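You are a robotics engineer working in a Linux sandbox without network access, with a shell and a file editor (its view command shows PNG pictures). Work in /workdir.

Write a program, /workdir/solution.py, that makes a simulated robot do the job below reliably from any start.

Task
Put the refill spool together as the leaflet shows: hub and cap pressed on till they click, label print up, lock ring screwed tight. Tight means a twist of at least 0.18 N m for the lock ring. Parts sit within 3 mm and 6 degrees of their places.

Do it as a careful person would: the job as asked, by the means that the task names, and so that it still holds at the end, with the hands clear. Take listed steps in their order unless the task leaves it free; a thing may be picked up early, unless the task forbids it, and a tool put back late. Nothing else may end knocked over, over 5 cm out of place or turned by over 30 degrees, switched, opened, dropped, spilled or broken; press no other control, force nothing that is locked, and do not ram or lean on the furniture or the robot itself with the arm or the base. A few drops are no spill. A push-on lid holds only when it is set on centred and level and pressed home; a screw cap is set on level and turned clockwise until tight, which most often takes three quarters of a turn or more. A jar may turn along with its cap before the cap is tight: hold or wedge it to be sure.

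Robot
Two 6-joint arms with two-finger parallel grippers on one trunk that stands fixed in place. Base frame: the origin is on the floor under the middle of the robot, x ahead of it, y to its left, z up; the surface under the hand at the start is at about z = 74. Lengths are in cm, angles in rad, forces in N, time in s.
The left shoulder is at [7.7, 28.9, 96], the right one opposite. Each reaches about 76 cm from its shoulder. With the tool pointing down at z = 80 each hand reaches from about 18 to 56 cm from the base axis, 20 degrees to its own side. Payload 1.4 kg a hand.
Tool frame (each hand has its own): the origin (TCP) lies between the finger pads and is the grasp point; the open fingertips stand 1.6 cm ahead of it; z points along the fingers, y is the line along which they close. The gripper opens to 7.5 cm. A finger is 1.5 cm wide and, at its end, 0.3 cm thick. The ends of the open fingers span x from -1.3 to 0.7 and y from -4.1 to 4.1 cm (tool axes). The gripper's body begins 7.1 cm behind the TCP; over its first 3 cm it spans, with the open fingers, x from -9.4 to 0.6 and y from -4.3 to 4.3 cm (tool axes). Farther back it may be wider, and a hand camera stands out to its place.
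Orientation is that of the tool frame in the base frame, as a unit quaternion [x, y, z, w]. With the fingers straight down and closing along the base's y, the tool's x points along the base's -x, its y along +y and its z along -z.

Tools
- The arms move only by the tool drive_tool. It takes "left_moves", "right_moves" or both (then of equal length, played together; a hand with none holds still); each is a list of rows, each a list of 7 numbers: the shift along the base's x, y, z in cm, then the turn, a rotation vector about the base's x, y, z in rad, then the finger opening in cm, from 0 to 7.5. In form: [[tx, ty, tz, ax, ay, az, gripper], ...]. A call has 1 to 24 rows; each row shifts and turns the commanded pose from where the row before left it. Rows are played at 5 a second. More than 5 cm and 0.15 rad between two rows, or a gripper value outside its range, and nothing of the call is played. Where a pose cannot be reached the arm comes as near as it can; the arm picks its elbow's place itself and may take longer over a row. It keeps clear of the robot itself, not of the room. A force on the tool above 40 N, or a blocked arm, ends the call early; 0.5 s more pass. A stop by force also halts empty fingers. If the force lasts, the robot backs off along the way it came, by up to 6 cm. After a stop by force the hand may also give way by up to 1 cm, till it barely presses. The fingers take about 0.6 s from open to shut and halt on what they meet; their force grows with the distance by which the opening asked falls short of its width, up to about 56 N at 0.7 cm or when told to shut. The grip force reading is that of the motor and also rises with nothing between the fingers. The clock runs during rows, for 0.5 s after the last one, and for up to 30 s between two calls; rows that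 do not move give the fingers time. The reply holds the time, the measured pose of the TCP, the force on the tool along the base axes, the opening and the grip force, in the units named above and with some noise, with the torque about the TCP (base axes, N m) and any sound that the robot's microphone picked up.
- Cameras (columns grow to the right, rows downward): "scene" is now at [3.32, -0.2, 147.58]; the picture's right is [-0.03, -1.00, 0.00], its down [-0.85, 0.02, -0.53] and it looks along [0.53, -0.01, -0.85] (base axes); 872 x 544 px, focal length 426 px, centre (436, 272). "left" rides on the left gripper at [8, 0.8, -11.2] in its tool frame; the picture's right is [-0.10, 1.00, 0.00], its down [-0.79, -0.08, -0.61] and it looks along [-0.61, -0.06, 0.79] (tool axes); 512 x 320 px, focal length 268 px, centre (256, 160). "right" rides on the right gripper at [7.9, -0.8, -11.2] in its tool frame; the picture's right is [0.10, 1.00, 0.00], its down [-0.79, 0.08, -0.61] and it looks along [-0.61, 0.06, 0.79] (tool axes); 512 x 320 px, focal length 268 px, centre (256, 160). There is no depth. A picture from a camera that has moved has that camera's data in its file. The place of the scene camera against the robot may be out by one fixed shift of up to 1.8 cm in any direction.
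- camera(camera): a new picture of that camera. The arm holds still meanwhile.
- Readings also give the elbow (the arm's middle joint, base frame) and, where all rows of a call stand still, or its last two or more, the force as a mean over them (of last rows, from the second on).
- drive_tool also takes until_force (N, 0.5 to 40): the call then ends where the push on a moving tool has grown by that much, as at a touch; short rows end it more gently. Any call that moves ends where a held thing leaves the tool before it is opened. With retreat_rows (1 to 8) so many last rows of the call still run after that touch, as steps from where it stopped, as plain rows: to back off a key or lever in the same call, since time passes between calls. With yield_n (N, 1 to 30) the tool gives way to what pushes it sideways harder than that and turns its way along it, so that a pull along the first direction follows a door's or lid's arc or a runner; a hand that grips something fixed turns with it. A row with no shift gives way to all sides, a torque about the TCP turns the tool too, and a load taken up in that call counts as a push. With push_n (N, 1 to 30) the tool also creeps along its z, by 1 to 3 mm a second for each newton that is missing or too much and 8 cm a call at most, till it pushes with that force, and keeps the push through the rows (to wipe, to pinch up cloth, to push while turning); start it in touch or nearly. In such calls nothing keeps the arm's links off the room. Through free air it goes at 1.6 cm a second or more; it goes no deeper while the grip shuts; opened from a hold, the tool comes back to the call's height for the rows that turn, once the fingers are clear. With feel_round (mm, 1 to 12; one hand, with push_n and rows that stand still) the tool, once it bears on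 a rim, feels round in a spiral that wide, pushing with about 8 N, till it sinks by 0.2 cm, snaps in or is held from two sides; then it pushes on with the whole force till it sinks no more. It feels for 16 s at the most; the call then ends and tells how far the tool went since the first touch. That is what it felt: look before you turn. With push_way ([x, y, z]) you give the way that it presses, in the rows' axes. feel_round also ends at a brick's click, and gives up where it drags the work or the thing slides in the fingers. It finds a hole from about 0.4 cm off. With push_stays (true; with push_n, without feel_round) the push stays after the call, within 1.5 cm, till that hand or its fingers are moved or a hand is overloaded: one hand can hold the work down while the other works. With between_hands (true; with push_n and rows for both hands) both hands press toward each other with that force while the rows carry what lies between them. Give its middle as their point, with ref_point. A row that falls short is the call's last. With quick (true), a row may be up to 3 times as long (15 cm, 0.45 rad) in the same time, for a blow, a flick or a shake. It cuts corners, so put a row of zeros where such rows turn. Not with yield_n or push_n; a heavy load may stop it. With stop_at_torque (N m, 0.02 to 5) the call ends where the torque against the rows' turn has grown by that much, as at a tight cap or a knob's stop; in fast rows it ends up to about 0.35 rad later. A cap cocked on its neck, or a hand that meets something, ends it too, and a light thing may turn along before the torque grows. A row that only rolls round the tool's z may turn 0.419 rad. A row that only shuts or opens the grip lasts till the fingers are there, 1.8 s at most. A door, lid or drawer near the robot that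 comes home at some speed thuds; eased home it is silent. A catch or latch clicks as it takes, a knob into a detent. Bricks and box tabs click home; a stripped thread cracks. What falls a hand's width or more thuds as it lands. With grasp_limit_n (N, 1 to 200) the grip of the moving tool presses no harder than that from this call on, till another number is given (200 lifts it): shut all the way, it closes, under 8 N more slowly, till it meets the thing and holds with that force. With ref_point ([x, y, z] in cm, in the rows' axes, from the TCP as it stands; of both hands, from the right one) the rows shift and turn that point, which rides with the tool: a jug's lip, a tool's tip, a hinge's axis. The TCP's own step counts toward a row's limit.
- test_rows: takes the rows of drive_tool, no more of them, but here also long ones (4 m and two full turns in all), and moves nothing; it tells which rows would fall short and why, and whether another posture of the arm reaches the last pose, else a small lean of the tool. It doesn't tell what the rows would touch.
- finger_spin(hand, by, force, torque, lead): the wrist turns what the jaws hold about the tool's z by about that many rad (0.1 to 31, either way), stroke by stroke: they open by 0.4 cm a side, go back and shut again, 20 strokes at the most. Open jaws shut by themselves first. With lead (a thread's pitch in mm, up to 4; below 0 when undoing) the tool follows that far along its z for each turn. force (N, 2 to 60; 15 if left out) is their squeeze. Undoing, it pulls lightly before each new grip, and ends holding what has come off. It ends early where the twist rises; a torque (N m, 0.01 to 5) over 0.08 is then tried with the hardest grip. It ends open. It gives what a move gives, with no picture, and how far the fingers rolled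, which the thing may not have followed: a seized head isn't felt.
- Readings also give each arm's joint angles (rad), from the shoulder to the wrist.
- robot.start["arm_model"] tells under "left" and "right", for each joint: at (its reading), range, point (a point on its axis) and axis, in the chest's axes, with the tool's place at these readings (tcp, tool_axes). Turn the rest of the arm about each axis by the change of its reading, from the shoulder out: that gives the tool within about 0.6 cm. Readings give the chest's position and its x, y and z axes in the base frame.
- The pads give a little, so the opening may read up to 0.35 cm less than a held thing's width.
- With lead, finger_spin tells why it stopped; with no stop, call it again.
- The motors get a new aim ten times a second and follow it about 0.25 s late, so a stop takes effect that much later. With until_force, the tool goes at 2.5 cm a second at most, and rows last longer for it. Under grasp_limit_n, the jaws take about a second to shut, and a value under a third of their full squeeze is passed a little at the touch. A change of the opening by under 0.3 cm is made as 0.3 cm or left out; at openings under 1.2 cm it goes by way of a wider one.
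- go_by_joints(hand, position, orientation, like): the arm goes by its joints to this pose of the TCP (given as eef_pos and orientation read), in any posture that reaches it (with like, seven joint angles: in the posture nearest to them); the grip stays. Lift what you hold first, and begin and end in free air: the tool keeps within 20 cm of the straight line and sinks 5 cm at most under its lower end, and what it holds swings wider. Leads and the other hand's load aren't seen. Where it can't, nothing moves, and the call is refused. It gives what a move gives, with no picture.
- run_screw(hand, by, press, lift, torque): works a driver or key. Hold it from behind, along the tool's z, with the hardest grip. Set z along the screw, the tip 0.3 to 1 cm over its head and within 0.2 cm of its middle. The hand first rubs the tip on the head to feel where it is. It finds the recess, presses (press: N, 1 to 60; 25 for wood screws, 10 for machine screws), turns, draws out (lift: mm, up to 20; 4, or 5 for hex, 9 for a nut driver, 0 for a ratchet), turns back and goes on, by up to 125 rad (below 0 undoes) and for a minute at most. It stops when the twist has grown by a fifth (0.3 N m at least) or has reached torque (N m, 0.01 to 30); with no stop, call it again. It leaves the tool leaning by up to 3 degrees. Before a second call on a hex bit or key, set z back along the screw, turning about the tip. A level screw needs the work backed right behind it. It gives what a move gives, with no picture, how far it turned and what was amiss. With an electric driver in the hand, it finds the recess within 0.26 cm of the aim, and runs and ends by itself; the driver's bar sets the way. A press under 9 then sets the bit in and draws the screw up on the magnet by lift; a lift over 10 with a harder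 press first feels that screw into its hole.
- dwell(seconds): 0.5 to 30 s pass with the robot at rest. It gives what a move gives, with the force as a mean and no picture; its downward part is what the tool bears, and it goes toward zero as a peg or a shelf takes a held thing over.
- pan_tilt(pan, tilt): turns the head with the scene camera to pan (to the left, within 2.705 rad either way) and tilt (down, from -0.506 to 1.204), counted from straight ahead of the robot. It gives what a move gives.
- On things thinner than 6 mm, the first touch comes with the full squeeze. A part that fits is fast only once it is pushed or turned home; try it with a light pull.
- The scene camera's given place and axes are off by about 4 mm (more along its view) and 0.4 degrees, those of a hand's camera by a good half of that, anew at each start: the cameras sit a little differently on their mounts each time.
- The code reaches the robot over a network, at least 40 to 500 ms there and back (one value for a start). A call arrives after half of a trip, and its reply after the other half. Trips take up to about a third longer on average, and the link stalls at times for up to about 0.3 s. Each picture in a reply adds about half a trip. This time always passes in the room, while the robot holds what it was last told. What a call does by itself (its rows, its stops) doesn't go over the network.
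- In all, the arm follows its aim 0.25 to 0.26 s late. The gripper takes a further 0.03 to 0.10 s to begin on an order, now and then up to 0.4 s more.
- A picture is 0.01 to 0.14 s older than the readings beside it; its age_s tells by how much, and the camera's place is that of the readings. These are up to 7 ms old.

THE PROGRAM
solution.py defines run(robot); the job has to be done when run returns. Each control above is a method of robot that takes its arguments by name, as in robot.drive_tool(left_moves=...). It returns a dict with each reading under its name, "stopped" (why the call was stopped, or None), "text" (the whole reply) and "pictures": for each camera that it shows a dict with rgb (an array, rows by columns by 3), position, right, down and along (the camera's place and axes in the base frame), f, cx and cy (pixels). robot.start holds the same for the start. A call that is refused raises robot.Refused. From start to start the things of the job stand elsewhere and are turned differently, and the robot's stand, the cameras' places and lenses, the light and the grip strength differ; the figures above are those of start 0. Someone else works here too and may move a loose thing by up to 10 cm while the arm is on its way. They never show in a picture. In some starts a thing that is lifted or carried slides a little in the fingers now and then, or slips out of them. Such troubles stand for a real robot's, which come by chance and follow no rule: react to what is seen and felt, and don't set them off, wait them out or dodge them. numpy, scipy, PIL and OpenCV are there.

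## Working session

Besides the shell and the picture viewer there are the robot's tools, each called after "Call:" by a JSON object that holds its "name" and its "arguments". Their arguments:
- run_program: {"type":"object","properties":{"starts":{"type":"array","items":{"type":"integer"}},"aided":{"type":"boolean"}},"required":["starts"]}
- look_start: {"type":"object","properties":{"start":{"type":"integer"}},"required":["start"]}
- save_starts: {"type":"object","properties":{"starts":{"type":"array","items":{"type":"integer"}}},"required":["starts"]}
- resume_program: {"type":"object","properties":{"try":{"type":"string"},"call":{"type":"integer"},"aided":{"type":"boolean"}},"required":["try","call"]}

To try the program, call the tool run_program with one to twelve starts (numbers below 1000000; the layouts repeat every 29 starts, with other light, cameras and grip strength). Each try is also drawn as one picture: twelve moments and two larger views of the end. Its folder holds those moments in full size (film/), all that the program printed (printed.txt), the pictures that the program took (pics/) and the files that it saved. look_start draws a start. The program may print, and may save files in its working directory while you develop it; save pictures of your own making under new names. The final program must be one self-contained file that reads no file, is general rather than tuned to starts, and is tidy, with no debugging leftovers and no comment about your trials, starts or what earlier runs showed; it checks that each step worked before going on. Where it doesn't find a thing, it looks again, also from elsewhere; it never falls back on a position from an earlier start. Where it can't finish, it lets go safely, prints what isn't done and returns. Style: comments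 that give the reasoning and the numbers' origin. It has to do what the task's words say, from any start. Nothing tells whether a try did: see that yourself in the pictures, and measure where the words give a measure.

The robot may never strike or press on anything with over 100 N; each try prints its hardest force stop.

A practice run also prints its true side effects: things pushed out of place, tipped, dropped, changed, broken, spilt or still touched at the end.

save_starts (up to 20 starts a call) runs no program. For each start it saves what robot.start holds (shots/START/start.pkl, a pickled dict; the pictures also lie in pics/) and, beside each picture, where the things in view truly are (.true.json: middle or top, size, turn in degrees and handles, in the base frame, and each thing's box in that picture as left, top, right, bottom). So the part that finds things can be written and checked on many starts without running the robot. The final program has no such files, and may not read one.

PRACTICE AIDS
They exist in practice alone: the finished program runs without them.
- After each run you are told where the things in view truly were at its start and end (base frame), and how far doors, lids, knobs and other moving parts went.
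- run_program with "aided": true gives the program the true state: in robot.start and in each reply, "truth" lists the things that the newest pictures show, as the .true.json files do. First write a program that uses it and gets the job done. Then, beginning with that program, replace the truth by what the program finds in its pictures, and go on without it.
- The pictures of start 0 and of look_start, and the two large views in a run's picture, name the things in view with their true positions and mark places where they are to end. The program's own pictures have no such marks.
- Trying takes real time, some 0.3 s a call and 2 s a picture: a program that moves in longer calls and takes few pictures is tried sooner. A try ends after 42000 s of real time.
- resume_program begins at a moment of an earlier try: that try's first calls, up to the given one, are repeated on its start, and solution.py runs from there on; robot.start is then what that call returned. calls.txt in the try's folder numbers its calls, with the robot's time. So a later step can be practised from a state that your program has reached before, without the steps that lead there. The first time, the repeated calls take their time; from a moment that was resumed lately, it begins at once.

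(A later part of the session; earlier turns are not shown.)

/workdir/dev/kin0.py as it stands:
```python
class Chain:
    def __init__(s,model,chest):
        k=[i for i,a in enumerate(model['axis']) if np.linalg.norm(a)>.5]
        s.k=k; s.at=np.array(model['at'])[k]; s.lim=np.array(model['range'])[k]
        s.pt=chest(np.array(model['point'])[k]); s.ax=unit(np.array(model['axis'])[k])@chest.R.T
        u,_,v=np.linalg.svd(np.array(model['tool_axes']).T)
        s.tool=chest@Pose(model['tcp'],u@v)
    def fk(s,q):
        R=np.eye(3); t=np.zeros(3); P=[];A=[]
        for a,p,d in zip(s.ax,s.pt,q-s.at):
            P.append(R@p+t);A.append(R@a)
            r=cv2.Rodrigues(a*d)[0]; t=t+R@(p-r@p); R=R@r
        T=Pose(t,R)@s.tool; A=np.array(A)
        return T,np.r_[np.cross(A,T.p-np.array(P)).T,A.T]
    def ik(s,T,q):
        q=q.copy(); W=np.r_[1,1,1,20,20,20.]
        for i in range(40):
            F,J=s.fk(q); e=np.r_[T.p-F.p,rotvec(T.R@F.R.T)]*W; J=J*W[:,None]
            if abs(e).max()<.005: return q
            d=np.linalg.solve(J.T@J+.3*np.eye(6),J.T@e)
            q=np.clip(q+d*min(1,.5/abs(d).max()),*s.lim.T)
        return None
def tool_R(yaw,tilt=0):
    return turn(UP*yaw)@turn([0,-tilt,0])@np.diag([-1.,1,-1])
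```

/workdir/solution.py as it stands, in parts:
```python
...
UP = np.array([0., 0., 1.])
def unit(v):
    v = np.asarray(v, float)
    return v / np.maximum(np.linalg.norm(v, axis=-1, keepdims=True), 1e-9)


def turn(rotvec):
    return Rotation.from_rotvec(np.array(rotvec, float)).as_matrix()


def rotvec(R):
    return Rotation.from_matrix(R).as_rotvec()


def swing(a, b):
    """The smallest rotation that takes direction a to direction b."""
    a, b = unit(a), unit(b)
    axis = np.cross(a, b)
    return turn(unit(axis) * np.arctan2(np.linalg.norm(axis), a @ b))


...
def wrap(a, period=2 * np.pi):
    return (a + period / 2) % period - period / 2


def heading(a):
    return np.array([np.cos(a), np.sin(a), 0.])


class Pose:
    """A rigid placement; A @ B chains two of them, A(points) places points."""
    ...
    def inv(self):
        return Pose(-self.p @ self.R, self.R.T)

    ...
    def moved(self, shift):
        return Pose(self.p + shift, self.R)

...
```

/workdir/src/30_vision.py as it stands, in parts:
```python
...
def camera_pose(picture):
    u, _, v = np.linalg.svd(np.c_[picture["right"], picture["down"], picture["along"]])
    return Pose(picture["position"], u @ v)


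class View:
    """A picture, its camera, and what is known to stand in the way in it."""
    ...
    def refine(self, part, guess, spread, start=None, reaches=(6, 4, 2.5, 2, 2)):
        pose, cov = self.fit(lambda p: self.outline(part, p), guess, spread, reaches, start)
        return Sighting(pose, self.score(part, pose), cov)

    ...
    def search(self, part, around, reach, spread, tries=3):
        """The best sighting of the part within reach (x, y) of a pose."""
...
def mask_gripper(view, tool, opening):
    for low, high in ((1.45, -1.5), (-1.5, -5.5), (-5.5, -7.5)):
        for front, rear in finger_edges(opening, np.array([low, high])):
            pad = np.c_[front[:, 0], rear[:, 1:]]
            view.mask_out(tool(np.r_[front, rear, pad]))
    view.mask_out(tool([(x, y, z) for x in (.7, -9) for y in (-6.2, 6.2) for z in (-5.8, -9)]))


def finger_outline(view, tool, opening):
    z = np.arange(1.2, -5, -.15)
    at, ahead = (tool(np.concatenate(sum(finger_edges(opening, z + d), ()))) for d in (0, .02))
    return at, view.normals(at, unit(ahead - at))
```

```bash
cd /workdir; python3 /tmp/c.py; python3 - <<'E'
import pickle
log=pickle.load(open('runs/006_start10/log.pkl','rb'))
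t,c,st,r=log[1]
print({k:v for k,v in r['pictures'][c].items() if k!='rgb'}); print(r['text'][:600]); print(st['text'])
E
```

```text
('runs/006_start10', 'left') 9 mean [ 0.02  1.26 -0.44  1.91  4.12 -0.83] std [0.13 0.22 0.08 0.74 0.79 0.54]
     joint [0.18 0.23 0.12 0.88 0.87 0.53] [-1.4  3.9 -6.1  6.6 -0.3 -2.2] []
     joint+t [0.11 0.14 0.09 0.83 0.82 0.52] [-0.1 -0.6  2.6  2.6 -0.2 -0.9] [2.02 0.24 0.25]
     rot-joint,t [0.13 0.22 0.08 0.82 0.82 0.52] [ 0.3  1.5  1.5  1.5 -0.2 -0.6] [ 0.02  1.26 -0.44]
('runs/006_start10', 'right') 9 mean [-0.17 -0.34 -0.35 -0.37  2.63  0.15] std [0.07 0.17 0.1  0.16 0.16 0.14]
     joint [0.14 0.17 0.08 0.19 0.2  0.15] [-0.4  2.9 -4.5  4.2 -0.2 -0.5] []
     joint+t [0.07 0.13 0.06 0.18 0.16 0.14] [ 0.  -0.1  0.3  2.5 -0.1 -0.1] [ 1.   -0.19 -0.34]
     rot-joint,t [0.07 0.17 0.1  0.17 0.17 0.14] [ 0.3  0.9  0.9  0.9 -0.1  0.2] [-0.17 -0.34 -0.35]
('runs/006_start15', 'left') 9 mean [-0.03  0.34 -0.17  0.8   0.52  0.01] std [0.1  0.09 0.07 0.16 0.09 0.09]
     joint [0.1  0.09 0.05 0.17 0.1  0.12] [-0.2  0.4 -0.4  0.8  0.4 -0.2] []
     joint+t [0.07 0.09 0.04 0.13 0.08 0.12] [ 0.4 -0.4  1.   0.2  0.4  0.4] [ 0.53  0.25 -0.01]
     rot-joint,t [0.1  0.09 0.07 0.12 0.09 0.12] [0.6 0.3 0.3 0.3 0.5 0.5] [-0.03  0.34 -0.17]
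('runs/006_start15', 'right') 9 mean [-0.19  0.2   0.09  0.12 -2.83 -1.12] std [0.12 0.09 0.11 0.3  0.18 0.23]
     joint [0.35 0.1  0.15 0.11 0.26 0.25] [ 0.4 -3.4  5.8 -5.   0.6  1.5] []
     joint+t [0.05 0.08 0.03 0.1  0.05 0.25] [ 0.5  0.2 -0.9 -2.1  0.6  1.5] [-1.42 -0.31 -0.17]
     rot-joint,t [0.12 0.09 0.11 0.1  0.04 0.25] [ 0.3 -0.9 -0.9 -0.9  0.6  1.4] [-0.19  0.2   0.09]
('runs/006_start2', 'left') 9 mean [ 0.04  0.22 -0.15  1.79  0.81  0.63] std [0.05 0.15 0.05 0.19 0.24 0.24]
     joint [0.1  0.18 0.06 0.21 0.18 0.18] [ 0.2  1.5 -2.5  2.4  1.5  0.7] []
     joint+t [0.04 0.16 0.05 0.2  0.19 0.18] [ 0.  -0.4  0.2  1.7  1.4  0.5] [ 0.54 -0.38 -0.35]
     rot-joint,t [0.05 0.15 0.05 0.21 0.16 0.18] [0.4 0.5 0.5 0.5 1.5 0.8] [ 0.04  0.22 -0.15]
('runs/006_start2', 'right') 8 mean [-0.17  0.09  0.19  0.59 -1.64  2.52] std [0.11 0.17 0.04 0.65 0.8  0.17]
     joint [0.18 0.19 0.05 0.62 0.84 0.18] [ 0.  -3.3  6.1 -4.6 -1.  -2.3] []
     joint+t [0.11 0.18 0.03 0.63 0.82 0.17] [ 1.2 -0.4 -0.9 -0.6 -0.6 -1.2] [-0.48 -1.24 -0.62]
     rot-joint,t [0.11 0.17 0.04 0.64 0.8  0.17] [ 2.6 -0.6 -0.6 -0.6 -0.1  0.1] [-0.17  0.09  0.19]
('runs/006_start4', 'left') 9 mean [-0.07  0.36 -0.03  1.61  0.08 -3.92] std [0.4  0.3  0.14 0.85 0.95 0.44]
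     joint [0.35 0.24 0.13 0.71 0.55 0.4 ] [ 0.2  0.5 -0.8  1.2  0.8 -4. ] []
     joint+t [0.35 0.24 0.13 0.72 0.54 0.4 ] [ 0.1  0.4 -1.4  1.9  0.8 -4.1] [-0.08 -0.03 -0.32]
     rot-joint,t [0.4  0.3  0.14 0.72 0.52 0.4 ] [-0.4  0.3  0.3  0.3  0.7 -4.6] [-0.07  0.36 -0.03]
('runs/006_start4', 'right') 9 mean [-0.14 -0.15 -0.05  1.32 -1.18  1.22] std [0.06 0.05 0.11 0.25 0.28 0.25]
     joint [0.17 0.09 0.09 0.13 0.13 0.14] [-0.6 -2.   3.7 -2.9 -1.6 -1.6] []
     joint+t [0.03 0.09 0.06 0.13 0.08 0.13] [-0.2 -0.1 -0.2 -0.9 -1.5 -1.3] [-0.65 -0.35 -0.21]
     rot-joint,t [0.06 0.05 0.11 0.13 0.07 0.13] [-0.6 -0.4 -0.4 -0.4 -1.6 -1.6] [-0.14 -0.15 -0.05]
{'position': array([37.16, 11.65, 95.34]), 'right': array([3.470e-01, 9.379e-01, 5.000e-04]), 'down': array([ 0.6163, -0.2286,  0.7536]), 'along': array([ 0.7069, -0.2612, -0.6573]), 'f': 267.9, 'cx': 256.0, 'cy': 160.0, 'age_s': 0.12}
taken
time_s: 7.7
left_eef_pos: [46.56, 8.28, 85.83]
left_orientation: [0.127, 0.987, -0.021, 0.095]
left_wrist_force: [-3.9, 2.6, -0.3]
left_ft_torque: [-0.1, -0.02, 0.0]
left_opening: 7.5
left_grip_force: 0.1
left_joint angles: [0.48, 0.789, 0.0, 1.194, 0.965, 1.595, 0.22]
left_elbow: [24.41, 20.41, 114.61]
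right_eef_pos: [25.0, -50.03, 97.87]
right_orientation: [0.384, 0.923, -0.001, -0.002]
right_wrist_force: [1.1, -0.3, 0.0]
right_ft_torque: [-0.04, -0.01, 0.04]
right_opening: 7.5
right_grip_force: 0.0
right_joint angles: [-0.806, 0.185, 0.0, 1.63, 1.33, 1.574, -0.019]
right_elbow: [10.7, -34.89, 122.01]
left joints allow a turn about the tool's z of: [2.269, -1.92]
chest position: [-0.01, -0.01, 95.98]
chest axes: [[1.0, 0.0, 0.0], [0.0, 1.0, 0.0], [0.0, 0.0, 1.0]]
head pan, tilt: [0.103, 0.92]
```

```bash
cd /workdir; cat > src/40_arm.py <<'E'


# ---------------------------------------------------------------------------
# The arms.
# ---------------------------------------------------------------------------

class Setback(Exception):
    """A step went otherwise than planned; it may be tried again."""


class Chain:
    """An arm's kinematics, from the robot's arm model."""

    def __init__(self, model, chest):
        self.used = [k for k, a in enumerate(model["axis"]) if np.linalg.norm(a) > .5]
        self.at, self.limits, points, axes = (
            np.array(model[key], float)[self.used] for key in ("at", "range", "point", "axis"))
        self.points, self.axes = chest(points), unit(axes) @ chest.R.T
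        u, _, v = np.linalg.svd(np.transpose(model["tool_axes"]))
        self.tool = chest @ Pose(model["tcp"], u @ v)

    def forward(self, q):
        """The tool's pose and the Jacobian."""
        R, t, points, axes = np.eye(3), np.zeros(3), [], []
        for axis, point, change in zip(self.axes, self.points, q - self.at):
            points.append(R @ point + t)
            axes.append(R @ axis)
            r = cv2.Rodrigues(axis * change)[0]
            t, R = t + R @ (point - r @ point), R @ r
        tool = Pose(t, R) @ self.tool
        return tool, np.c_[np.cross(axes, tool.p - points), axes].T

    def inverse(self, pose, q):
        """Joint angles for the pose, clear of their limits, or None."""
        weight = np.array([1, 1, 1, 20, 20, 20.])
        for _ in range(25):
            tool, J = self.forward(q)
            miss = np.r_[pose.p - tool.p, cv2.Rodrigues(pose.R @ tool.R.T)[0].ravel()] * weight
            if abs(miss).max() < .02:
                return q
            J = J * weight[:, None]
            d = np.linalg.solve(J.T @ J + .3 * np.eye(6), J.T @ miss)
            q = np.clip(q + d * min(1, .6 / abs(d).max()), *(self.limits + [.08, -.08]).T)
        return None


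def tool_axes(yaw, tilt=0.):
    """Fingers down, leaning by tilt toward yaw; they close level, across it."""
    return turn(UP * yaw) @ turn([0, -tilt, 0]) @ np.diag([-1., 1, -1])


class Arm:
    def __init__(self, robot, side):
        self.robot, self.side = robot, side
        start = robot.start
        chest = Pose(start["chest position"], np.transpose(start["chest axes"]))
        self.chain = Chain(start["arm_model"][side], chest)
        self.base = self.chain.points[0]
        # The joints' zeros are off by a degree or two each, which turns the
        # hand from its reading; flanges seen lying level tell by how much.
        self.zeros, self.zeros_cov = np.zeros(6), np.eye(6) * .03 ** 2
        self.mounts = []            # where the fingers say that the camera sits
        self.note(start)
        self.grip = 7.5             # the opening last asked for
        self.given = Pose(self.read.p, self.read.R)
        self.mount = self.read.inv @ camera_pose(start["pictures"][side])

    def note(self, reply):
        def value(name):
            return np.array(reply[f"{self.side}_{name}"], float)
        self.read = Pose(value("eef_pos"), Rotation.from_quat(value("orientation")).as_matrix())
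        self.q = value("joint angles")[self.chain.used]
        self.opening, self.force = float(value("opening")), value("wrist_force")
        self.reply = reply

    def skew(self, q):
        return turn(self.chain.forward(q)[1][3:] @ self.zeros)

    @property
    def tool(self):
        return Pose(self.read.p, self.skew(self.q) @ self.read.R)

    def bearing(self, point):
        return np.arctan2(*(point - self.base)[1::-1])

    def joints_for(self, pose, margin=1.5):
        """Joint angles for a pose that is margin (cm) short of the reach."""
        bearing = self.bearing(pose.p)
        roll = wrap(np.arctan2(pose.R[1, 1], pose.R[0, 1]) - np.pi / 2 - bearing)
        if np.linalg.norm((pose.p - self.base)[:2]) > 72 or abs(roll) > 2.2:
            return None
        q = np.array([-bearing, .7, 1.3, 1., 1.57, roll])
        pose = Pose(pose.p, self.skew(q).T @ pose.R)
        q = self.chain.inverse(pose.moved(heading(bearing) * margin), q)
        return None if q is None else self.chain.inverse(pose, q)

    def drive(self, rows, **options):
        rows = [[*map(float, row), float(self.grip)] for row in rows]
        for k in range(0, len(rows), 24):
            self.note(self.robot.drive_tool(**{self.side + "_moves": rows[k:k + 24]}, **options))
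            if self.reply["stopped"]:
                break
        return self.reply["stopped"]

    def move(self, *poses, step=4., **options):
        """Go through the poses in straight lines; tells why it was stopped."""
        at, rows = self.tool, []
        skew = self.skew(self.q)
        for pose in poses:
            row = np.r_[pose.p - at.p, skew.T @ rotvec(pose.R @ at.R.T)]
            n = int(max(np.linalg.norm(row[:3]) / step, np.linalg.norm(row[3:]) / .13)) + 1
            rows += [row / n] * n
            at = pose
        return self.drive(rows, **options)

    def miss(self, pose):
        tool = self.tool
        return np.linalg.norm(pose.p - tool.p), np.linalg.norm(rotvec(pose.R @ tool.R.T))

    def settle(self, pose, within=.08, tries=6):
        """The soft joints stop short, so the rest is asked for again."""
        for _ in range(tries):
            far, turned = self.miss(pose)
            if far < within and turned < within / 8:
                return True
            self.move(pose)
        return False

    def travel(self, pose, height, step=4.):
        """Up to the height, across, and down to the pose."""
        goal, tool = self.joints_for(pose, 0), self.tool
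        if goal is None:
            raise Setback("the place is out of reach")
        a, b = (np.r_[p[:2], max(p[2], height)] for p in (tool.p, pose.p))
        way = [Pose(a, tool.R)] if a[2] > tool.p[2] + .3 else []
        # Halfway the hand is turned as the joints would turn it, so that the
        # wrist does not take the short way round through its stop.
        middle = self.chain.forward((self.q + goal) / 2)[0]
        way += [Pose((a + b) / 2, self.skew(self.q) @ middle.R), Pose(b, pose.R), pose]
        return self.move(*way, step=step)

    def set_grip(self, opening, **options):
        self.grip = float(np.clip(opening, 0, 7.5))
        self.drive(np.zeros((2, 6)), **options)

    def view(self):
        """A picture of the hand camera, placed where the camera truly is."""
        picture = self.robot.camera(camera=self.side)["pictures"][self.side]
        given = camera_pose(picture)
        self.read = given @ self.mount.inv
        tool = self.tool
        view = View(picture, tool @ self.mount)
        # The camera sits some 2 mm off its given place; the fingers show how.
        if len(self.mounts) < 5 and self.opening > 7.3:
            seen = view.fit(lambda p: finger_outline(view, p, self.opening), tool,
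                            [.25] * 3 + [.004] * 3, (12, 8, 5, 3, 2, 2))[0]
            self.mounts.append(tool.inv(seen.p))
        if self.mounts:
            view.pose = view.pose.moved(-tool.R @ np.median(self.mounts, 0))
        mask_gripper(view, tool, self.opening)
        return view

    def learn(self, rows, misses, noise):
        """A Kalman step for the joints' zeros: rows @ change = misses."""
        P = self.zeros_cov
        gain = P @ rows.T @ np.linalg.inv(rows @ P @ rows.T + noise ** 2 * np.eye(len(rows)))
        self.zeros, self.zeros_cov = self.zeros + gain @ misses, P - gain @ rows @ P

    def learn_level(self, axis):
        """This axis, as the camera has it, is truly upright."""
        self.learn(self.chain.forward(self.q)[1][3:5], np.cross(axis, UP)[:2], .005)
E
cat > dev/build.py <<'E'
"""python3 dev/build.py [main file]: joins src/[0-8]*.py and an optional experiment into solution.py"""
import glob,sys
t=''.join(open(f).read() for f in sorted(glob.glob('/workdir/src/[0-8]*.py')))
for f in sys.argv[1:]: t+='\n\n'+open(f).read()
open('/workdir/solution.py','w').write(t)
E
cat > dev/dbg.py <<'E'
import pickle
np.set_printoptions(suppress=True,linewidth=200,precision=2)
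TN={'lower flange':LOWER,'refill hub':HUB,'filament refill':REFILL,'upper flange':UPPER,'label ring':LABEL,'lock ring':RING,'desiccant cartridge':CARTRIDGE,'hub cap':CAP}
def tpose(t): return Pose([*t['centre'][:2],t['foot_top_z'][0]],turn(UP*np.radians(t['yaw']+30)))
class Spy:
    def __init__(s,robot):
        s.r=robot; s.start=robot.start; s.Refused=robot.Refused; s.log=[]; s.truth={}; s.see(robot.start); s.n=0
    def see(s,r):
        for t in r.get('truth') or []:
            if t['name'] in TN: s.truth[TN[t['name']]]=t
    def __getattr__(s,name):
        def f(**k):
            r=getattr(s.r,name)(**k); s.see(r); s.n+=1; s.log.append((name,k,{a:b for a,b in r.items() if a!='pictures'})); return r
        return f
    def tt(s,*parts):
        return ' | '.join(f"{p.name[:6]} {s.truth[p]['centre']} tilt {s.truth[p]['tilt']} yaw {s.truth[p]['yaw']}" for p in parts)
def extra(r):
    keys=('time_s','left','right','chest','head')
    return ' / '.join(l for l in r['text'].split('\n') if not l.startswith(keys))
def state(a,tag=''):
    print(f"{tag:10s} p{a.tool.p} lean{np.degrees(-a.tool.axis[:2])} F{a.force} T{np.array(a.reply[a.side+'_ft_torque'])} op {a.opening} gf {a.reply[a.side+'_grip_force']} t {a.reply['time_s']} {extra(a.reply)[:300]}")
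E
cat > dev/e1.py <<'E'
NIB=np.array([.12,0,TIP])
def grasp(p,h,yaw,tilt):
    R=tool_axes(yaw,tilt); return Pose(p+UP*(h+.55*np.sin(tilt))-R@NIB,R)
def run(robot):
    robot=Spy(robot); a=Arm(robot,'left'); b=Arm(robot,'right')
    b.travel(Pose([25,-50,98],tool_axes(-.8)),90)
    B={p:tpose(t) for p,t in robot.truth.items()}
    def look(part,reach=4,spread=(2,2,.6,.05,.05,.3)):
        v=a.view(); s=v.search(part,B[part],reach,spread)
        if part.windows and s.score>.5:
            t=a.tool; a.learn_level(s.pose.axis); B[part]=a.tool@t.inv@s.pose
        else: B[part]=s.pose
        print('  look',part.name,round(s.score,2),B[part].p,np.degrees(s.pose.axis[:2]),robot.tt(part))
        return s
    def pick(part,h,op):
        for k in range(3):
            yaw=a.bearing(B[part].p)
            tilt=next(t for t in np.arange(0,.7,.05) if a.joints_for(grasp(B[part].p,h+7,yaw,t)) is not None and a.joints_for(grasp(B[part].p,h,yaw,t)) is not None)
            if k==0: a.travel(grasp(B[part].p,h+7,yaw,tilt),90)
            else: a.settle(grasp(B[part].p,h+(7,7,3)[k],yaw,tilt),.2)
            look(part,10 if k==0 else 2)
        a.set_grip(op)
        for d in (1.5,.6,0):
            a.move(grasp(B[part].p,h+d,yaw,tilt),step=1); print('  miss',a.tool.p-grasp(B[part].p,h+d,yaw,tilt).p)
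        a.settle(grasp(B[part].p,h,yaw,tilt)); state(a,'at')
        a.set_grip(0); state(a,'shut'); rel=a.tool.inv@B[part]
        a.move(a.tool.moved(UP*5),step=1.5); state(a,'up')
        v=a.view(); s=v.refine(part,a.tool@rel,[.3,.3,.3,.05,.05,.05]); new=a.tool.inv@s.pose
        print('  in hand',round(s.score,2),rel.p,new.p,np.degrees(s.pose.axis[:2]),robot.tt(part))
        return new,tilt
    rel,tilt=pick(LOWER,.55,6)
    site=np.array([33,4,B[LOWER].p[2]]); g=grasp(site,.55,a.bearing(site),tilt)
    a.travel(g.moved(UP*3),0); a.settle(g.moved(UP*1),.2); state(a,'over')
    for k in range(4): a.drive([[0,0,-.5,0,0,0]]); state(a,'down')
    B[LOWER]=a.tool@rel
    a.set_grip(7.5); state(a,'open'); a.move(a.tool.moved(UP*8)); look(LOWER,2)
    rel,tilt=pick(HUB,1.8,7.5)
    def over(h): return Pose(B[LOWER].p+UP*(.4+h),turn(UP*(a.bearing(site)+0)))@Pose(R=turn(UP*-spin0))@Pose(R=held.R)@rel.inv
    held=a.tool@rel; held=Pose(held.p,swing(held.axis,UP)@held.R); spin0=np.arctan2(a.tool.R[1,1],a.tool.R[0,1])-np.pi/2
    a.travel(over(5),90); a.settle(over(5),.2)
    for h in (5,2.5,1.2):
        a.settle(over(h)); v=a.view(); v.solids=[(HUB,a.tool@rel)]
        s=v.search(LOWER,B[LOWER],10 if h==5 else 1,[1,1,.5,.02,.02,.2]); B[LOWER]=s.pose
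        s2=v.refine(HUB,a.tool@rel,[.2,.2,.2,.02,.02,.02])
        print('  target',round(s.score,2),s.pose.p,np.degrees(s.pose.axis[:2]),'hub',(a.tool@rel).p,s2.pose.p,robot.tt(LOWER,HUB))
    a.settle(over(1.0),.05); state(a,'over')
    for k in range(5): a.drive([[0,0,-.4,0,0,0]]); state(a,'down')
    a.view(); print(robot.tt(LOWER,HUB))
    for f in (5,10,20,30):
        a.drive(np.zeros((8,6)),push_n=f); state(a,f'push{f}')
        a.view(); print(robot.tt(LOWER,HUB))
    a.drive(np.zeros((3,6))); state(a,'still')
    a.set_grip(7.5); state(a,'open'); a.move(a.tool.moved(UP*7)); state(a,'up'); a.view(); print(robot.tt(LOWER,HUB))
    pickle.dump(robot.log,open('log.pkl','wb'))
E
python3 dev/build.py dev/dbg.py dev/e1.py; python3 - <<'E'
exec(open('/workdir/dev/lib.py').read())
s=pickle.load(open('shots/0/start.pkl','rb'))
class R: start=s
for side in('left','right'):
    a=Arm(R,side); print(a.q,a.bearing(a.tool.p),a.joints_for(a.tool), a.mount.p)
    t=time.time(); print(a.joints_for(Pose([45,0,80],tool_axes(0.3,.3))),a.joints_for(Pose([65,0,80],tool_axes(0.3,.3))),time.time()-t)
for k in range(29):
    T={t['name']:t for t in json.load(open(glob.glob(f'shots/{k}/pics/*scene*.true.json')[0]))['things']}
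    print(k,*[f"{n.split()[0][:3]}{n.split()[1][:1]}({T[n]['centre'][0]:.0f},{T[n]['centre'][1]:.0f})" for n in list(TN)+['flange tray','refill tray'] if n in T])
E
```

```text
[0.571 0.319 1.55  1.257 1.562 0.565] -0.6476641268712524 [0.56908977 0.31981276 1.55036807 1.25784781 1.56053437 0.56512361] [  8.01599293   0.70843749 -11.24131548]
[0.66778383 0.93944145 1.15730742 0.8712367  1.81665168 0.94622207] None 0.004817962646484375
[0.29  0.248 1.648 1.241 1.562 0.288] 0.3367226975845552 [0.29047845 0.24789461 1.64763931 1.23983117 1.56433227 0.28853649] [  7.94679437  -0.92374445 -11.30968857]
[0.66078419 0.89598433 1.24586878 0.71789629 1.67537982 0.34599159] None 0.0050084590911865234
0 lowf(50,4) refh(44,32) filr(55,38) uppf(56,-20) labr(45,-32) locr(43,-23) desc(54,22) hubc(53,-31) flat(52,-25) reft(52,34)
1 lowf(52,14) refh(48,38) filr(62,43) uppf(62,-19) labr(52,-31) locr(43,-3) desc(55,31) hubc(61,-35) flat(58,-24) reft(56,41)
2 lowf(52,11) refh(46,42) filr(59,48) uppf(62,-15) labr(51,-26) locr(34,-15) desc(55,37) hubc(60,-30) flat(58,-19) reft(56,44)
3 lowf(50,5) refh(41,40) filr(53,48) uppf(54,-16) labr(44,-28) locr(40,-11) desc(51,36) hubc(65,-32) flat(50,-20) reft(50,43)
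4 lowf(50,4) refh(43,31) filr(56,37) uppf(57,-29) labr(45,-40) locr(40,-10) desc(53,27) hubc(63,-12) flat(52,-34) reft(53,32)
5 lowf(50,7) refh(44,28) filr(56,43) uppf(55,-25) labr(44,-37) locr(37,-9) desc(53,27) hubc(60,-40) flat(51,-30) reft(51,36)
6 lowf(50,-2) refh(44,35) filr(57,35) uppf(56,-26) labr(46,-38) locr(30,-22) desc(52,18) hubc(56,-36) flat(52,-30) reft(51,28)
7 lowf(46,12) refh(29,36) filr(51,51) uppf(54,-8) labr(44,-21) locr(42,-4) desc(53,30) hubc(50,-31) flat(50,-13) reft(53,46)
8 lowf(46,1) refh(42,29) filr(52,40) uppf(55,-22) labr(45,-34) locr(42,-21) desc(60,24) hubc(61,-32) flat(51,-27) reft(50,35)
9 lowf(49,1) refh(40,29) filr(54,37) uppf(55,-21) labr(44,-33) locr(42,-23) desc(52,21) hubc(65,-37) flat(51,-26) reft(50,29)
10 lowf(50,8) refh(44,30) filr(52,45) uppf(55,-19) labr(45,-31) locr(42,-22) desc(66,34) hubc(66,-38) flat(51,-24) reft(52,38)
11 lowf(51,3) refh(43,26) filr(50,40) uppf(55,-23) labr(46,-36) locr(34,-7) desc(56,22) hubc(59,-38) flat(52,-28) reft(51,33)
12 lowf(47,1) refh(45,23) filr(56,33) uppf(54,-24) labr(46,-38) locr(42,-30) desc(61,17) hubc(58,-44) flat(51,-30) reft(53,28)
13 lowf(55,14) refh(48,32) filr(57,44) uppf(61,-21) labr(51,-33) locr(34,-12) desc(57,28) hubc(67,-37) flat(57,-26) reft(56,38)
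14 lowf(52,12) refh(44,35) filr(54,47) uppf(56,-15) labr(45,-27) locr(43,-19) desc(55,37) hubc(59,-26) flat(52,-20) reft(50,43)
15 lowf(47,2) refh(35,24) filr(57,43) uppf(56,-21) labr(46,-33) locr(30,-16) desc(52,31) hubc(67,-37) flat(52,-26) reft(53,37)
16 lowf(48,16) refh(34,36) filr(56,47) uppf(57,-12) labr(47,-24) locr(29,-4) desc(51,36) hubc(60,0) flat(53,-17) reft(53,42)
17 lowf(52,8) refh(46,30) filr(60,41) uppf(59,-22) labr(49,-34) locr(38,-8) desc(57,26) hubc(64,-38) flat(55,-27) reft(55,34)
18 lowf(52,12) refh(26,35) filr(54,51) uppf(55,-16) labr(42,-24) locr(44,-11) desc(58,42) hubc(51,-30) flat(50,-19) reft(52,46)
19 lowf(53,2) refh(42,32) filr(56,34) uppf(54,-24) labr(42,-33) locr(41,-23) desc(57,23) hubc(58,-39) flat(49,-28) reft(50,31)
20 lowf(53,3) refh(45,25) filr(60,30) uppf(56,-28) labr(46,-40) locr(44,-12) desc(64,20) hubc(54,-43) flat(52,-32) reft(54,29)
21 lowf(47,8) refh(43,40) filr(55,43) uppf(54,-15) labr(43,-26) locr(40,-18) desc(50,30) hubc(60,-29) flat(50,-19) reft(51,41)
22 lowf(48,10) refh(42,44) filr(55,42) uppf(56,-16) labr(46,-28) locr(35,-16) desc(55,27) hubc(54,-32) flat(52,-20) reft(51,39)
23 lowf(52,8) refh(42,30) filr(53,39) uppf(56,-21) labr(46,-33) locr(29,-15) desc(66,31) hubc(52,-41) flat(52,-26) reft(50,34)
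24 lowf(48,-4) refh(43,25) filr(56,34) uppf(55,-29) labr(43,-39) locr(36,-19) desc(54,18) hubc(59,-43) flat(50,-33) reft(51,28)
25 lowf(52,-8) refh(48,28) filr(62,30) uppf(57,-32) labr(51,-46) locr(36,-30) desc(58,17) hubc(60,-44) flat(55,-37) reft(57,27)
26 lowf(48,8) refh(44,28) filr(51,42) uppf(55,-16) labr(46,-29) locr(44,-19) hubc(57,-40) flat(52,-22) reft(51,35)
27 lowf(53,2) refh(33,31) filr(54,49) uppf(56,-18) labr(46,-31) locr(40,-2) desc(61,37) hubc(59,-33) flat(52,-23) reft(52,42)
28 lowf(47,8) refh(32,31) filr(53,42) uppf(56,-24) labr(45,-36) locr(34,-9) hubc(58,-36) flat(52,-29) reft(53,36)
```

Call:
{"name": "run_program", "arguments": {"starts": [0], "aided": true}}

```text
start 0: the program ran to its end; ended at 96 s after 95 calls; force stops 0; side effects: none; picture: runs/007_start0/film.png
truly, at the start (base frame, cm): lower flange middle [49.5, 4.4, 74.6], turned -85.0 degrees; filament refill middle [55.0, 38.2, 76.2], turned -91.0 degrees; upper flange middle [56.2, -20.4, 76.4], turned -94.0 degrees; label ring middle [45.3, -31.7, 76.3], turned -94.0 degrees; desiccant cartridge middle [54.4, 22.0, 76.8], turned 5.0 degrees; refill hub middle [44.0, 32.1, 77.2], turned 135.0 degrees; lock ring middle [43.4, -22.7, 75.1], turned 89.0 degrees; hub cap middle [53.2, -30.6, 75.3], turned 91.0 degrees; flange tray middle [51.9, -25.0, 75.1], turned -94.0 degrees; refill tray middle [51.9, 33.7, 74.6], turned -91.0 degrees
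truly, at the end (base frame, cm): lower flange middle [33.7, 4.8, 74.6], turned -97.0 degrees; filament refill middle [55.0, 38.2, 76.2], turned -91.0 degrees; upper flange middle [56.2, -20.4, 76.4], turned -94.0 degrees; label ring middle [45.3, -31.7, 76.3], turned -94.0 degrees; refill hub middle [33.7, 4.8, 77.2], turned 88.0 degrees; lock ring middle [43.4, -22.7, 75.1], turned 89.0 degrees; hub cap middle [53.2, -30.6, 75.3], turned 91.0 degrees; refill tray middle [51.9, 33.7, 74.6], turned -91.0 degrees; flange tray middle [51.9, -25.0, 75.1], turned -94.0 degrees; refill spool leaflet middle [78.3, 5.5, 87.3], turned -92.0 degrees
 hub [43.4, 32.2, 81.0] tilt 1 yaw 135.0
  target 0.88 [33.31  3.9  74.13] [0.59 0.21] hub [33.33  3.7  79.71] [33.32  3.72 79.73] lower  [33.8, 5.0, 74.6] tilt 0 yaw -97.0 | hub [33.7, 4.8, 82.5] tilt 1 yaw 87.0
  target 0.96 [33.29  3.88 74.15] [0.58 0.33] hub [33.28  3.87 76.95] [33.28  3.89 76.97] lower  [33.8, 5.0, 74.6] tilt 0 yaw -97.0 | hub [33.7, 5.0, 79.7] tilt 1 yaw 87.0
  target 0.95 [33.31  3.86 74.14] [0.54 0.33] hub [33.28  3.84 75.7 ] [33.28  3.85 75.72] lower  [33.8, 5.0, 74.6] tilt 0 yaw -97.0 | hub [33.7, 5.0, 78.5] tilt 1 yaw 87.0
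over       p[33.33  3.9  78.56] lean[0.42 0.26] F[-1.1  1.8 -0.3] T[-0.01 -0.03  0.01] op 4.86 gf 55.8 t 76.8 
down       p[33.3   3.94 78.31] lean[0.7  0.03] F[-2.1  0.1  0. ] T[0.01 0.01 0.  ] op 4.86 gf 56.0 t 77.8 
down       p[33.39  3.88 77.99] lean[0.48 0.11] F[-1.9  1.6  1.6] T[0.01 0.01 0.03] op 4.86 gf 55.9 t 78.7 
down       p[33.37  3.84 77.67] lean[0.59 0.07] F[-0.8  0.2  1.1] T[ 0.01  0.02 -0.01] op 4.86 gf 56.0 t 79.6 
down       p[33.37  3.81 77.62] lean[0.59 0.07] F[-1.   1.3  3.4] T[-0.05  0.   -0.01] op 4.86 gf 55.8 t 80.5 
down       p[33.4   3.8  77.61] lean[0.48 0.11] F[0.2 0.2 4.1] T[-0.05  0.    0.  ] op 4.86 gf 55.6 t 81.3 
lower  [33.6, 5.1, 74.6] tilt 0 yaw -97.0 | hub [33.7, 5.0, 77.3] tilt 1 yaw 88.0
push5      p[33.4   3.8  77.57] lean[0.59 0.07] F[-1.2  0.8  6.3] T[-0.01 -0.01  0.03] op 4.86 gf 55.6 t 83.9 
lower  [33.6, 5.1, 74.6] tilt 0 yaw -97.0 | hub [33.7, 5.0, 77.3] tilt 1 yaw 88.0
push10     p[33.41  3.81 77.48] lean[0.59 0.07] F[-2.5  3.2  8.8] T[-0.03  0.01  0.01] op 4.86 gf 56.0 t 86.5 
lower  [33.6, 5.1, 74.6] tilt 0 yaw -97.0 | hub [33.7, 5.0, 77.3] tilt 1 yaw 88.0
push20     p[33.38  3.8  77.23] lean[ 1.08 -0.25] F[-2.8  1.5 17.2] T[-0.14  0.02 -0.03] op 4.86 gf 56.1 t 89.1 heard: snap
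lower  [33.6, 5.0, 74.6] tilt 0 yaw -97.0 | hub [33.6, 5.0, 77.2] tilt 0 yaw 88.0
push30     p[33.33  3.7  77.03] lean[ 1.63 -0.72] F[-3.6  2.9 27.4] T[-0.07  0.08 -0.05] op 4.86 gf 55.5 t 91.8 
lower  [33.7, 5.0, 74.6] tilt 0 yaw -97.0 | hub [33.7, 5.0, 77.2] tilt 0 yaw 88.0
still      p[33.34  3.71 77.03] lean[ 1.63 -0.72] F[-2.9  2.  27.4] T[ 0.01  0.14 -0.04] op 4.86 gf 55.8 t 93.3 
open       p[34.04  3.11 75.7 ] lean[0.51 0.48] F[-0.5  0.7 20.1] T[ 0.05  0.16 -0.01] op 7.45 gf 0.0 t 94.6 
up         p[33.47  3.72 77.76] lean[ 1.46 -0.53] F[ 2.9 -2.  -0.2] T[-0.01  0.02  0.  ] op 7.49 gf 0.1 t 95.7 
lower  [33.7, 4.8, 74.6] tilt 0 yaw -97.0 | hub [33.7, 4.8, 77.2] tilt 0 yaw 88.0
```

```bash
cd /workdir; head -32 runs/007_start0/printed.txt | cut -c1-230; python3 - <<'E'
import pickle
log=pickle.load(open('runs/007_start0/log.pkl','rb'))
for n,k,r in log:
    if k.get('push_n')==20: print({a:b for a,b in r.items() if not a.startswith(('left','right','chest','truth','text','head'))})
E
```

```text
  look lower flange 0.89 [49.6   3.62 74.4 ] [-2.39  3.  ] lower  [49.5, 4.4, 74.6] tilt 0 yaw -85.0
  look lower flange 0.87 [49.56  3.6  74.34] [ 0.02 -0.03] lower  [49.5, 4.4, 74.6] tilt 0 yaw -85.0
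  look lower flange 0.87 [49.53  3.61 74.32] [0.03 0.02] lower  [49.5, 4.4, 74.6] tilt 0 yaw -85.0
  miss [ 0.03 -0.09  0.25]
  miss [0.08 0.03 0.08]
  miss [ 0.07 -0.01 -0.02]
at         p[49.5   3.66 76.53] lean[-7.51  4.68] F[ 0.3 -0.3  0.3] T[ 0.01  0.02 -0.02] op 6.0 gf 0.1 t 15.7 
shut       p[49.5   3.7  76.52] lean[-7.61  4.35] F[-1.9  1.2  0.7] T[ 0.1  -0.05  0.03] op 3.76 gf 55.2 t 17.0 
up         p[48.72  4.12 79.12] lean[-5.37  3.02] F[ 1.4 -0.8 -1.4] T[-0.01 -0.01  0.01] op 3.76 gf 56.2 t 18.5 
  in hand 0.89 [ 0.27 -0.07  2.18] [ 0.29 -0.01  2.19] [ 2.34 -1.3 ] lower  [48.7, 5.0, 77.0] tilt 3 yaw -85.0
over       p[33.    4.06 77.5 ] lean[-6.12  5.79] F[ 0.8 -0.6 -1. ] T[ 0.06 -0.04  0.01] op 3.76 gf 55.6 t 24.9 
down       p[33.03  3.98 77.44] lean[-6.32  5.89] F[-0.7  1.4  0. ] T[0.07 0.   0.02] op 3.76 gf 55.6 t 25.8 
down       p[33.16  3.85 77.  ] lean[-6.49  6.08] F[ 0.2 -0.7  0.8] T[0.04 0.01 0.  ] op 3.76 gf 56.0 t 26.7 
down       p[33.25  3.79 76.56] lean[-6.55  6.22] F[0.5 0.2 0.3] T[ 0.03  0.01 -0.02] op 3.76 gf 55.9 t 27.6 
down       p[33.24  3.76 76.48] lean[-6.66  6.27] F[0.3 1.8 3. ] T[-0.07  0.17 -0.02] op 3.76 gf 56.4 t 28.5 
open       p[33.27  3.7  76.34] lean[-6.61  6.37] F[0.  0.3 0.8] T[0.03 0.02 0.03] op 7.49 gf 0.0 t 29.9 
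  look lower flange 0.89 [33.31  3.72 74.37] [0.18 0.3 ] lower  [33.8, 5.0, 74.6] tilt 0 yaw -97.0
  look hub 0.82 [44.28 32.47 74.07] [ 0.27 -0.03] hub [44.0, 32.1, 77.2] tilt 0 yaw 135.0
  look hub 0.82 [44.21 32.58 74.19] [ 0.26 -0.66] hub [44.0, 32.1, 77.2] tilt 0 yaw 135.0
  look hub 0.74 [44.23 32.64 74.23] [ 0.07 -0.8 ] hub [44.0, 32.1, 77.2] tilt 0 yaw 135.0
  miss [ 0.17 -0.01  0.2 ]
  miss [ 0.08  0.03 -0.1 ]
  miss [-0.    0.07 -0.07]
at         p[44.39 32.66 77.58] lean[-0.17  0.13] F[ 0.8 -0.1  1.3] T[-0.03  0.02 -0.02] op 7.49 gf 0.1 t 47.1 
shut       p[44.38 32.65 77.54] lean[-0.17  0.13] F[-1.1 -0.9  0.7] T[ 0.   -0.01 -0.01] op 4.86 gf 55.8 t 48.9 
up         p[43.69 32.58 81.39] lean[1.43 0.19] F[ 1.   0.  -1.2] T[ 0.   -0.03  0.04] op 4.86 gf 56.2 t 50.3 
  in hand 0.81 [0.16 0.01 3.31] [0.16 0.01 3.17] [ 1.56 -0.16] hub [43.4, 32.2, 81.0] tilt 1 yaw 135.0
  target 0.88 [33.31  3.9  74.13] [0.59 0.21] hub [33.33  3.7  79.71] [33.32  3.72 79.73] lower  [33.8, 5.0, 74.6] tilt 0 yaw -97.0 | hub [33.7, 4.8, 82.5] tilt 1 yaw 87.0
  target 0.96 [33.29  3.88 74.15] [0.58 0.33] hub [33.28  3.87 76.95] [33.28  3.89 76.97] lower  [33.8, 5.0, 74.6] tilt 0 yaw -97.0 | hub [33.7, 5.0, 79.7] tilt 1 yaw 87.0
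  target 0.95 [33.31  3.86 74.14] [0.54 0.33] hub [33.28  3.84 75.7 ] [33.28  3.85 75.72] lower  [33.8, 5.0, 74.6] tilt 0 yaw -97.0 | hub [33.7, 5.0, 78.5] tilt 1 yaw 87.0
over       p[33.33  3.9  78.56] lean[0.42 0.26] F[-1.1  1.8 -0.3] T[-0.01 -0.03  0.01] op 4.86 gf 55.8 t 76.8 
down       p[33.3   3.94 78.31] lean[0.7  0.03] F[-2.1  0.1  0. ] T[0.01 0.01 0.  ] op 4.86 gf 56.0 t 77.8 
{'stopped': None, 'time_s': 89.1, 'heard': 'snap'}
```

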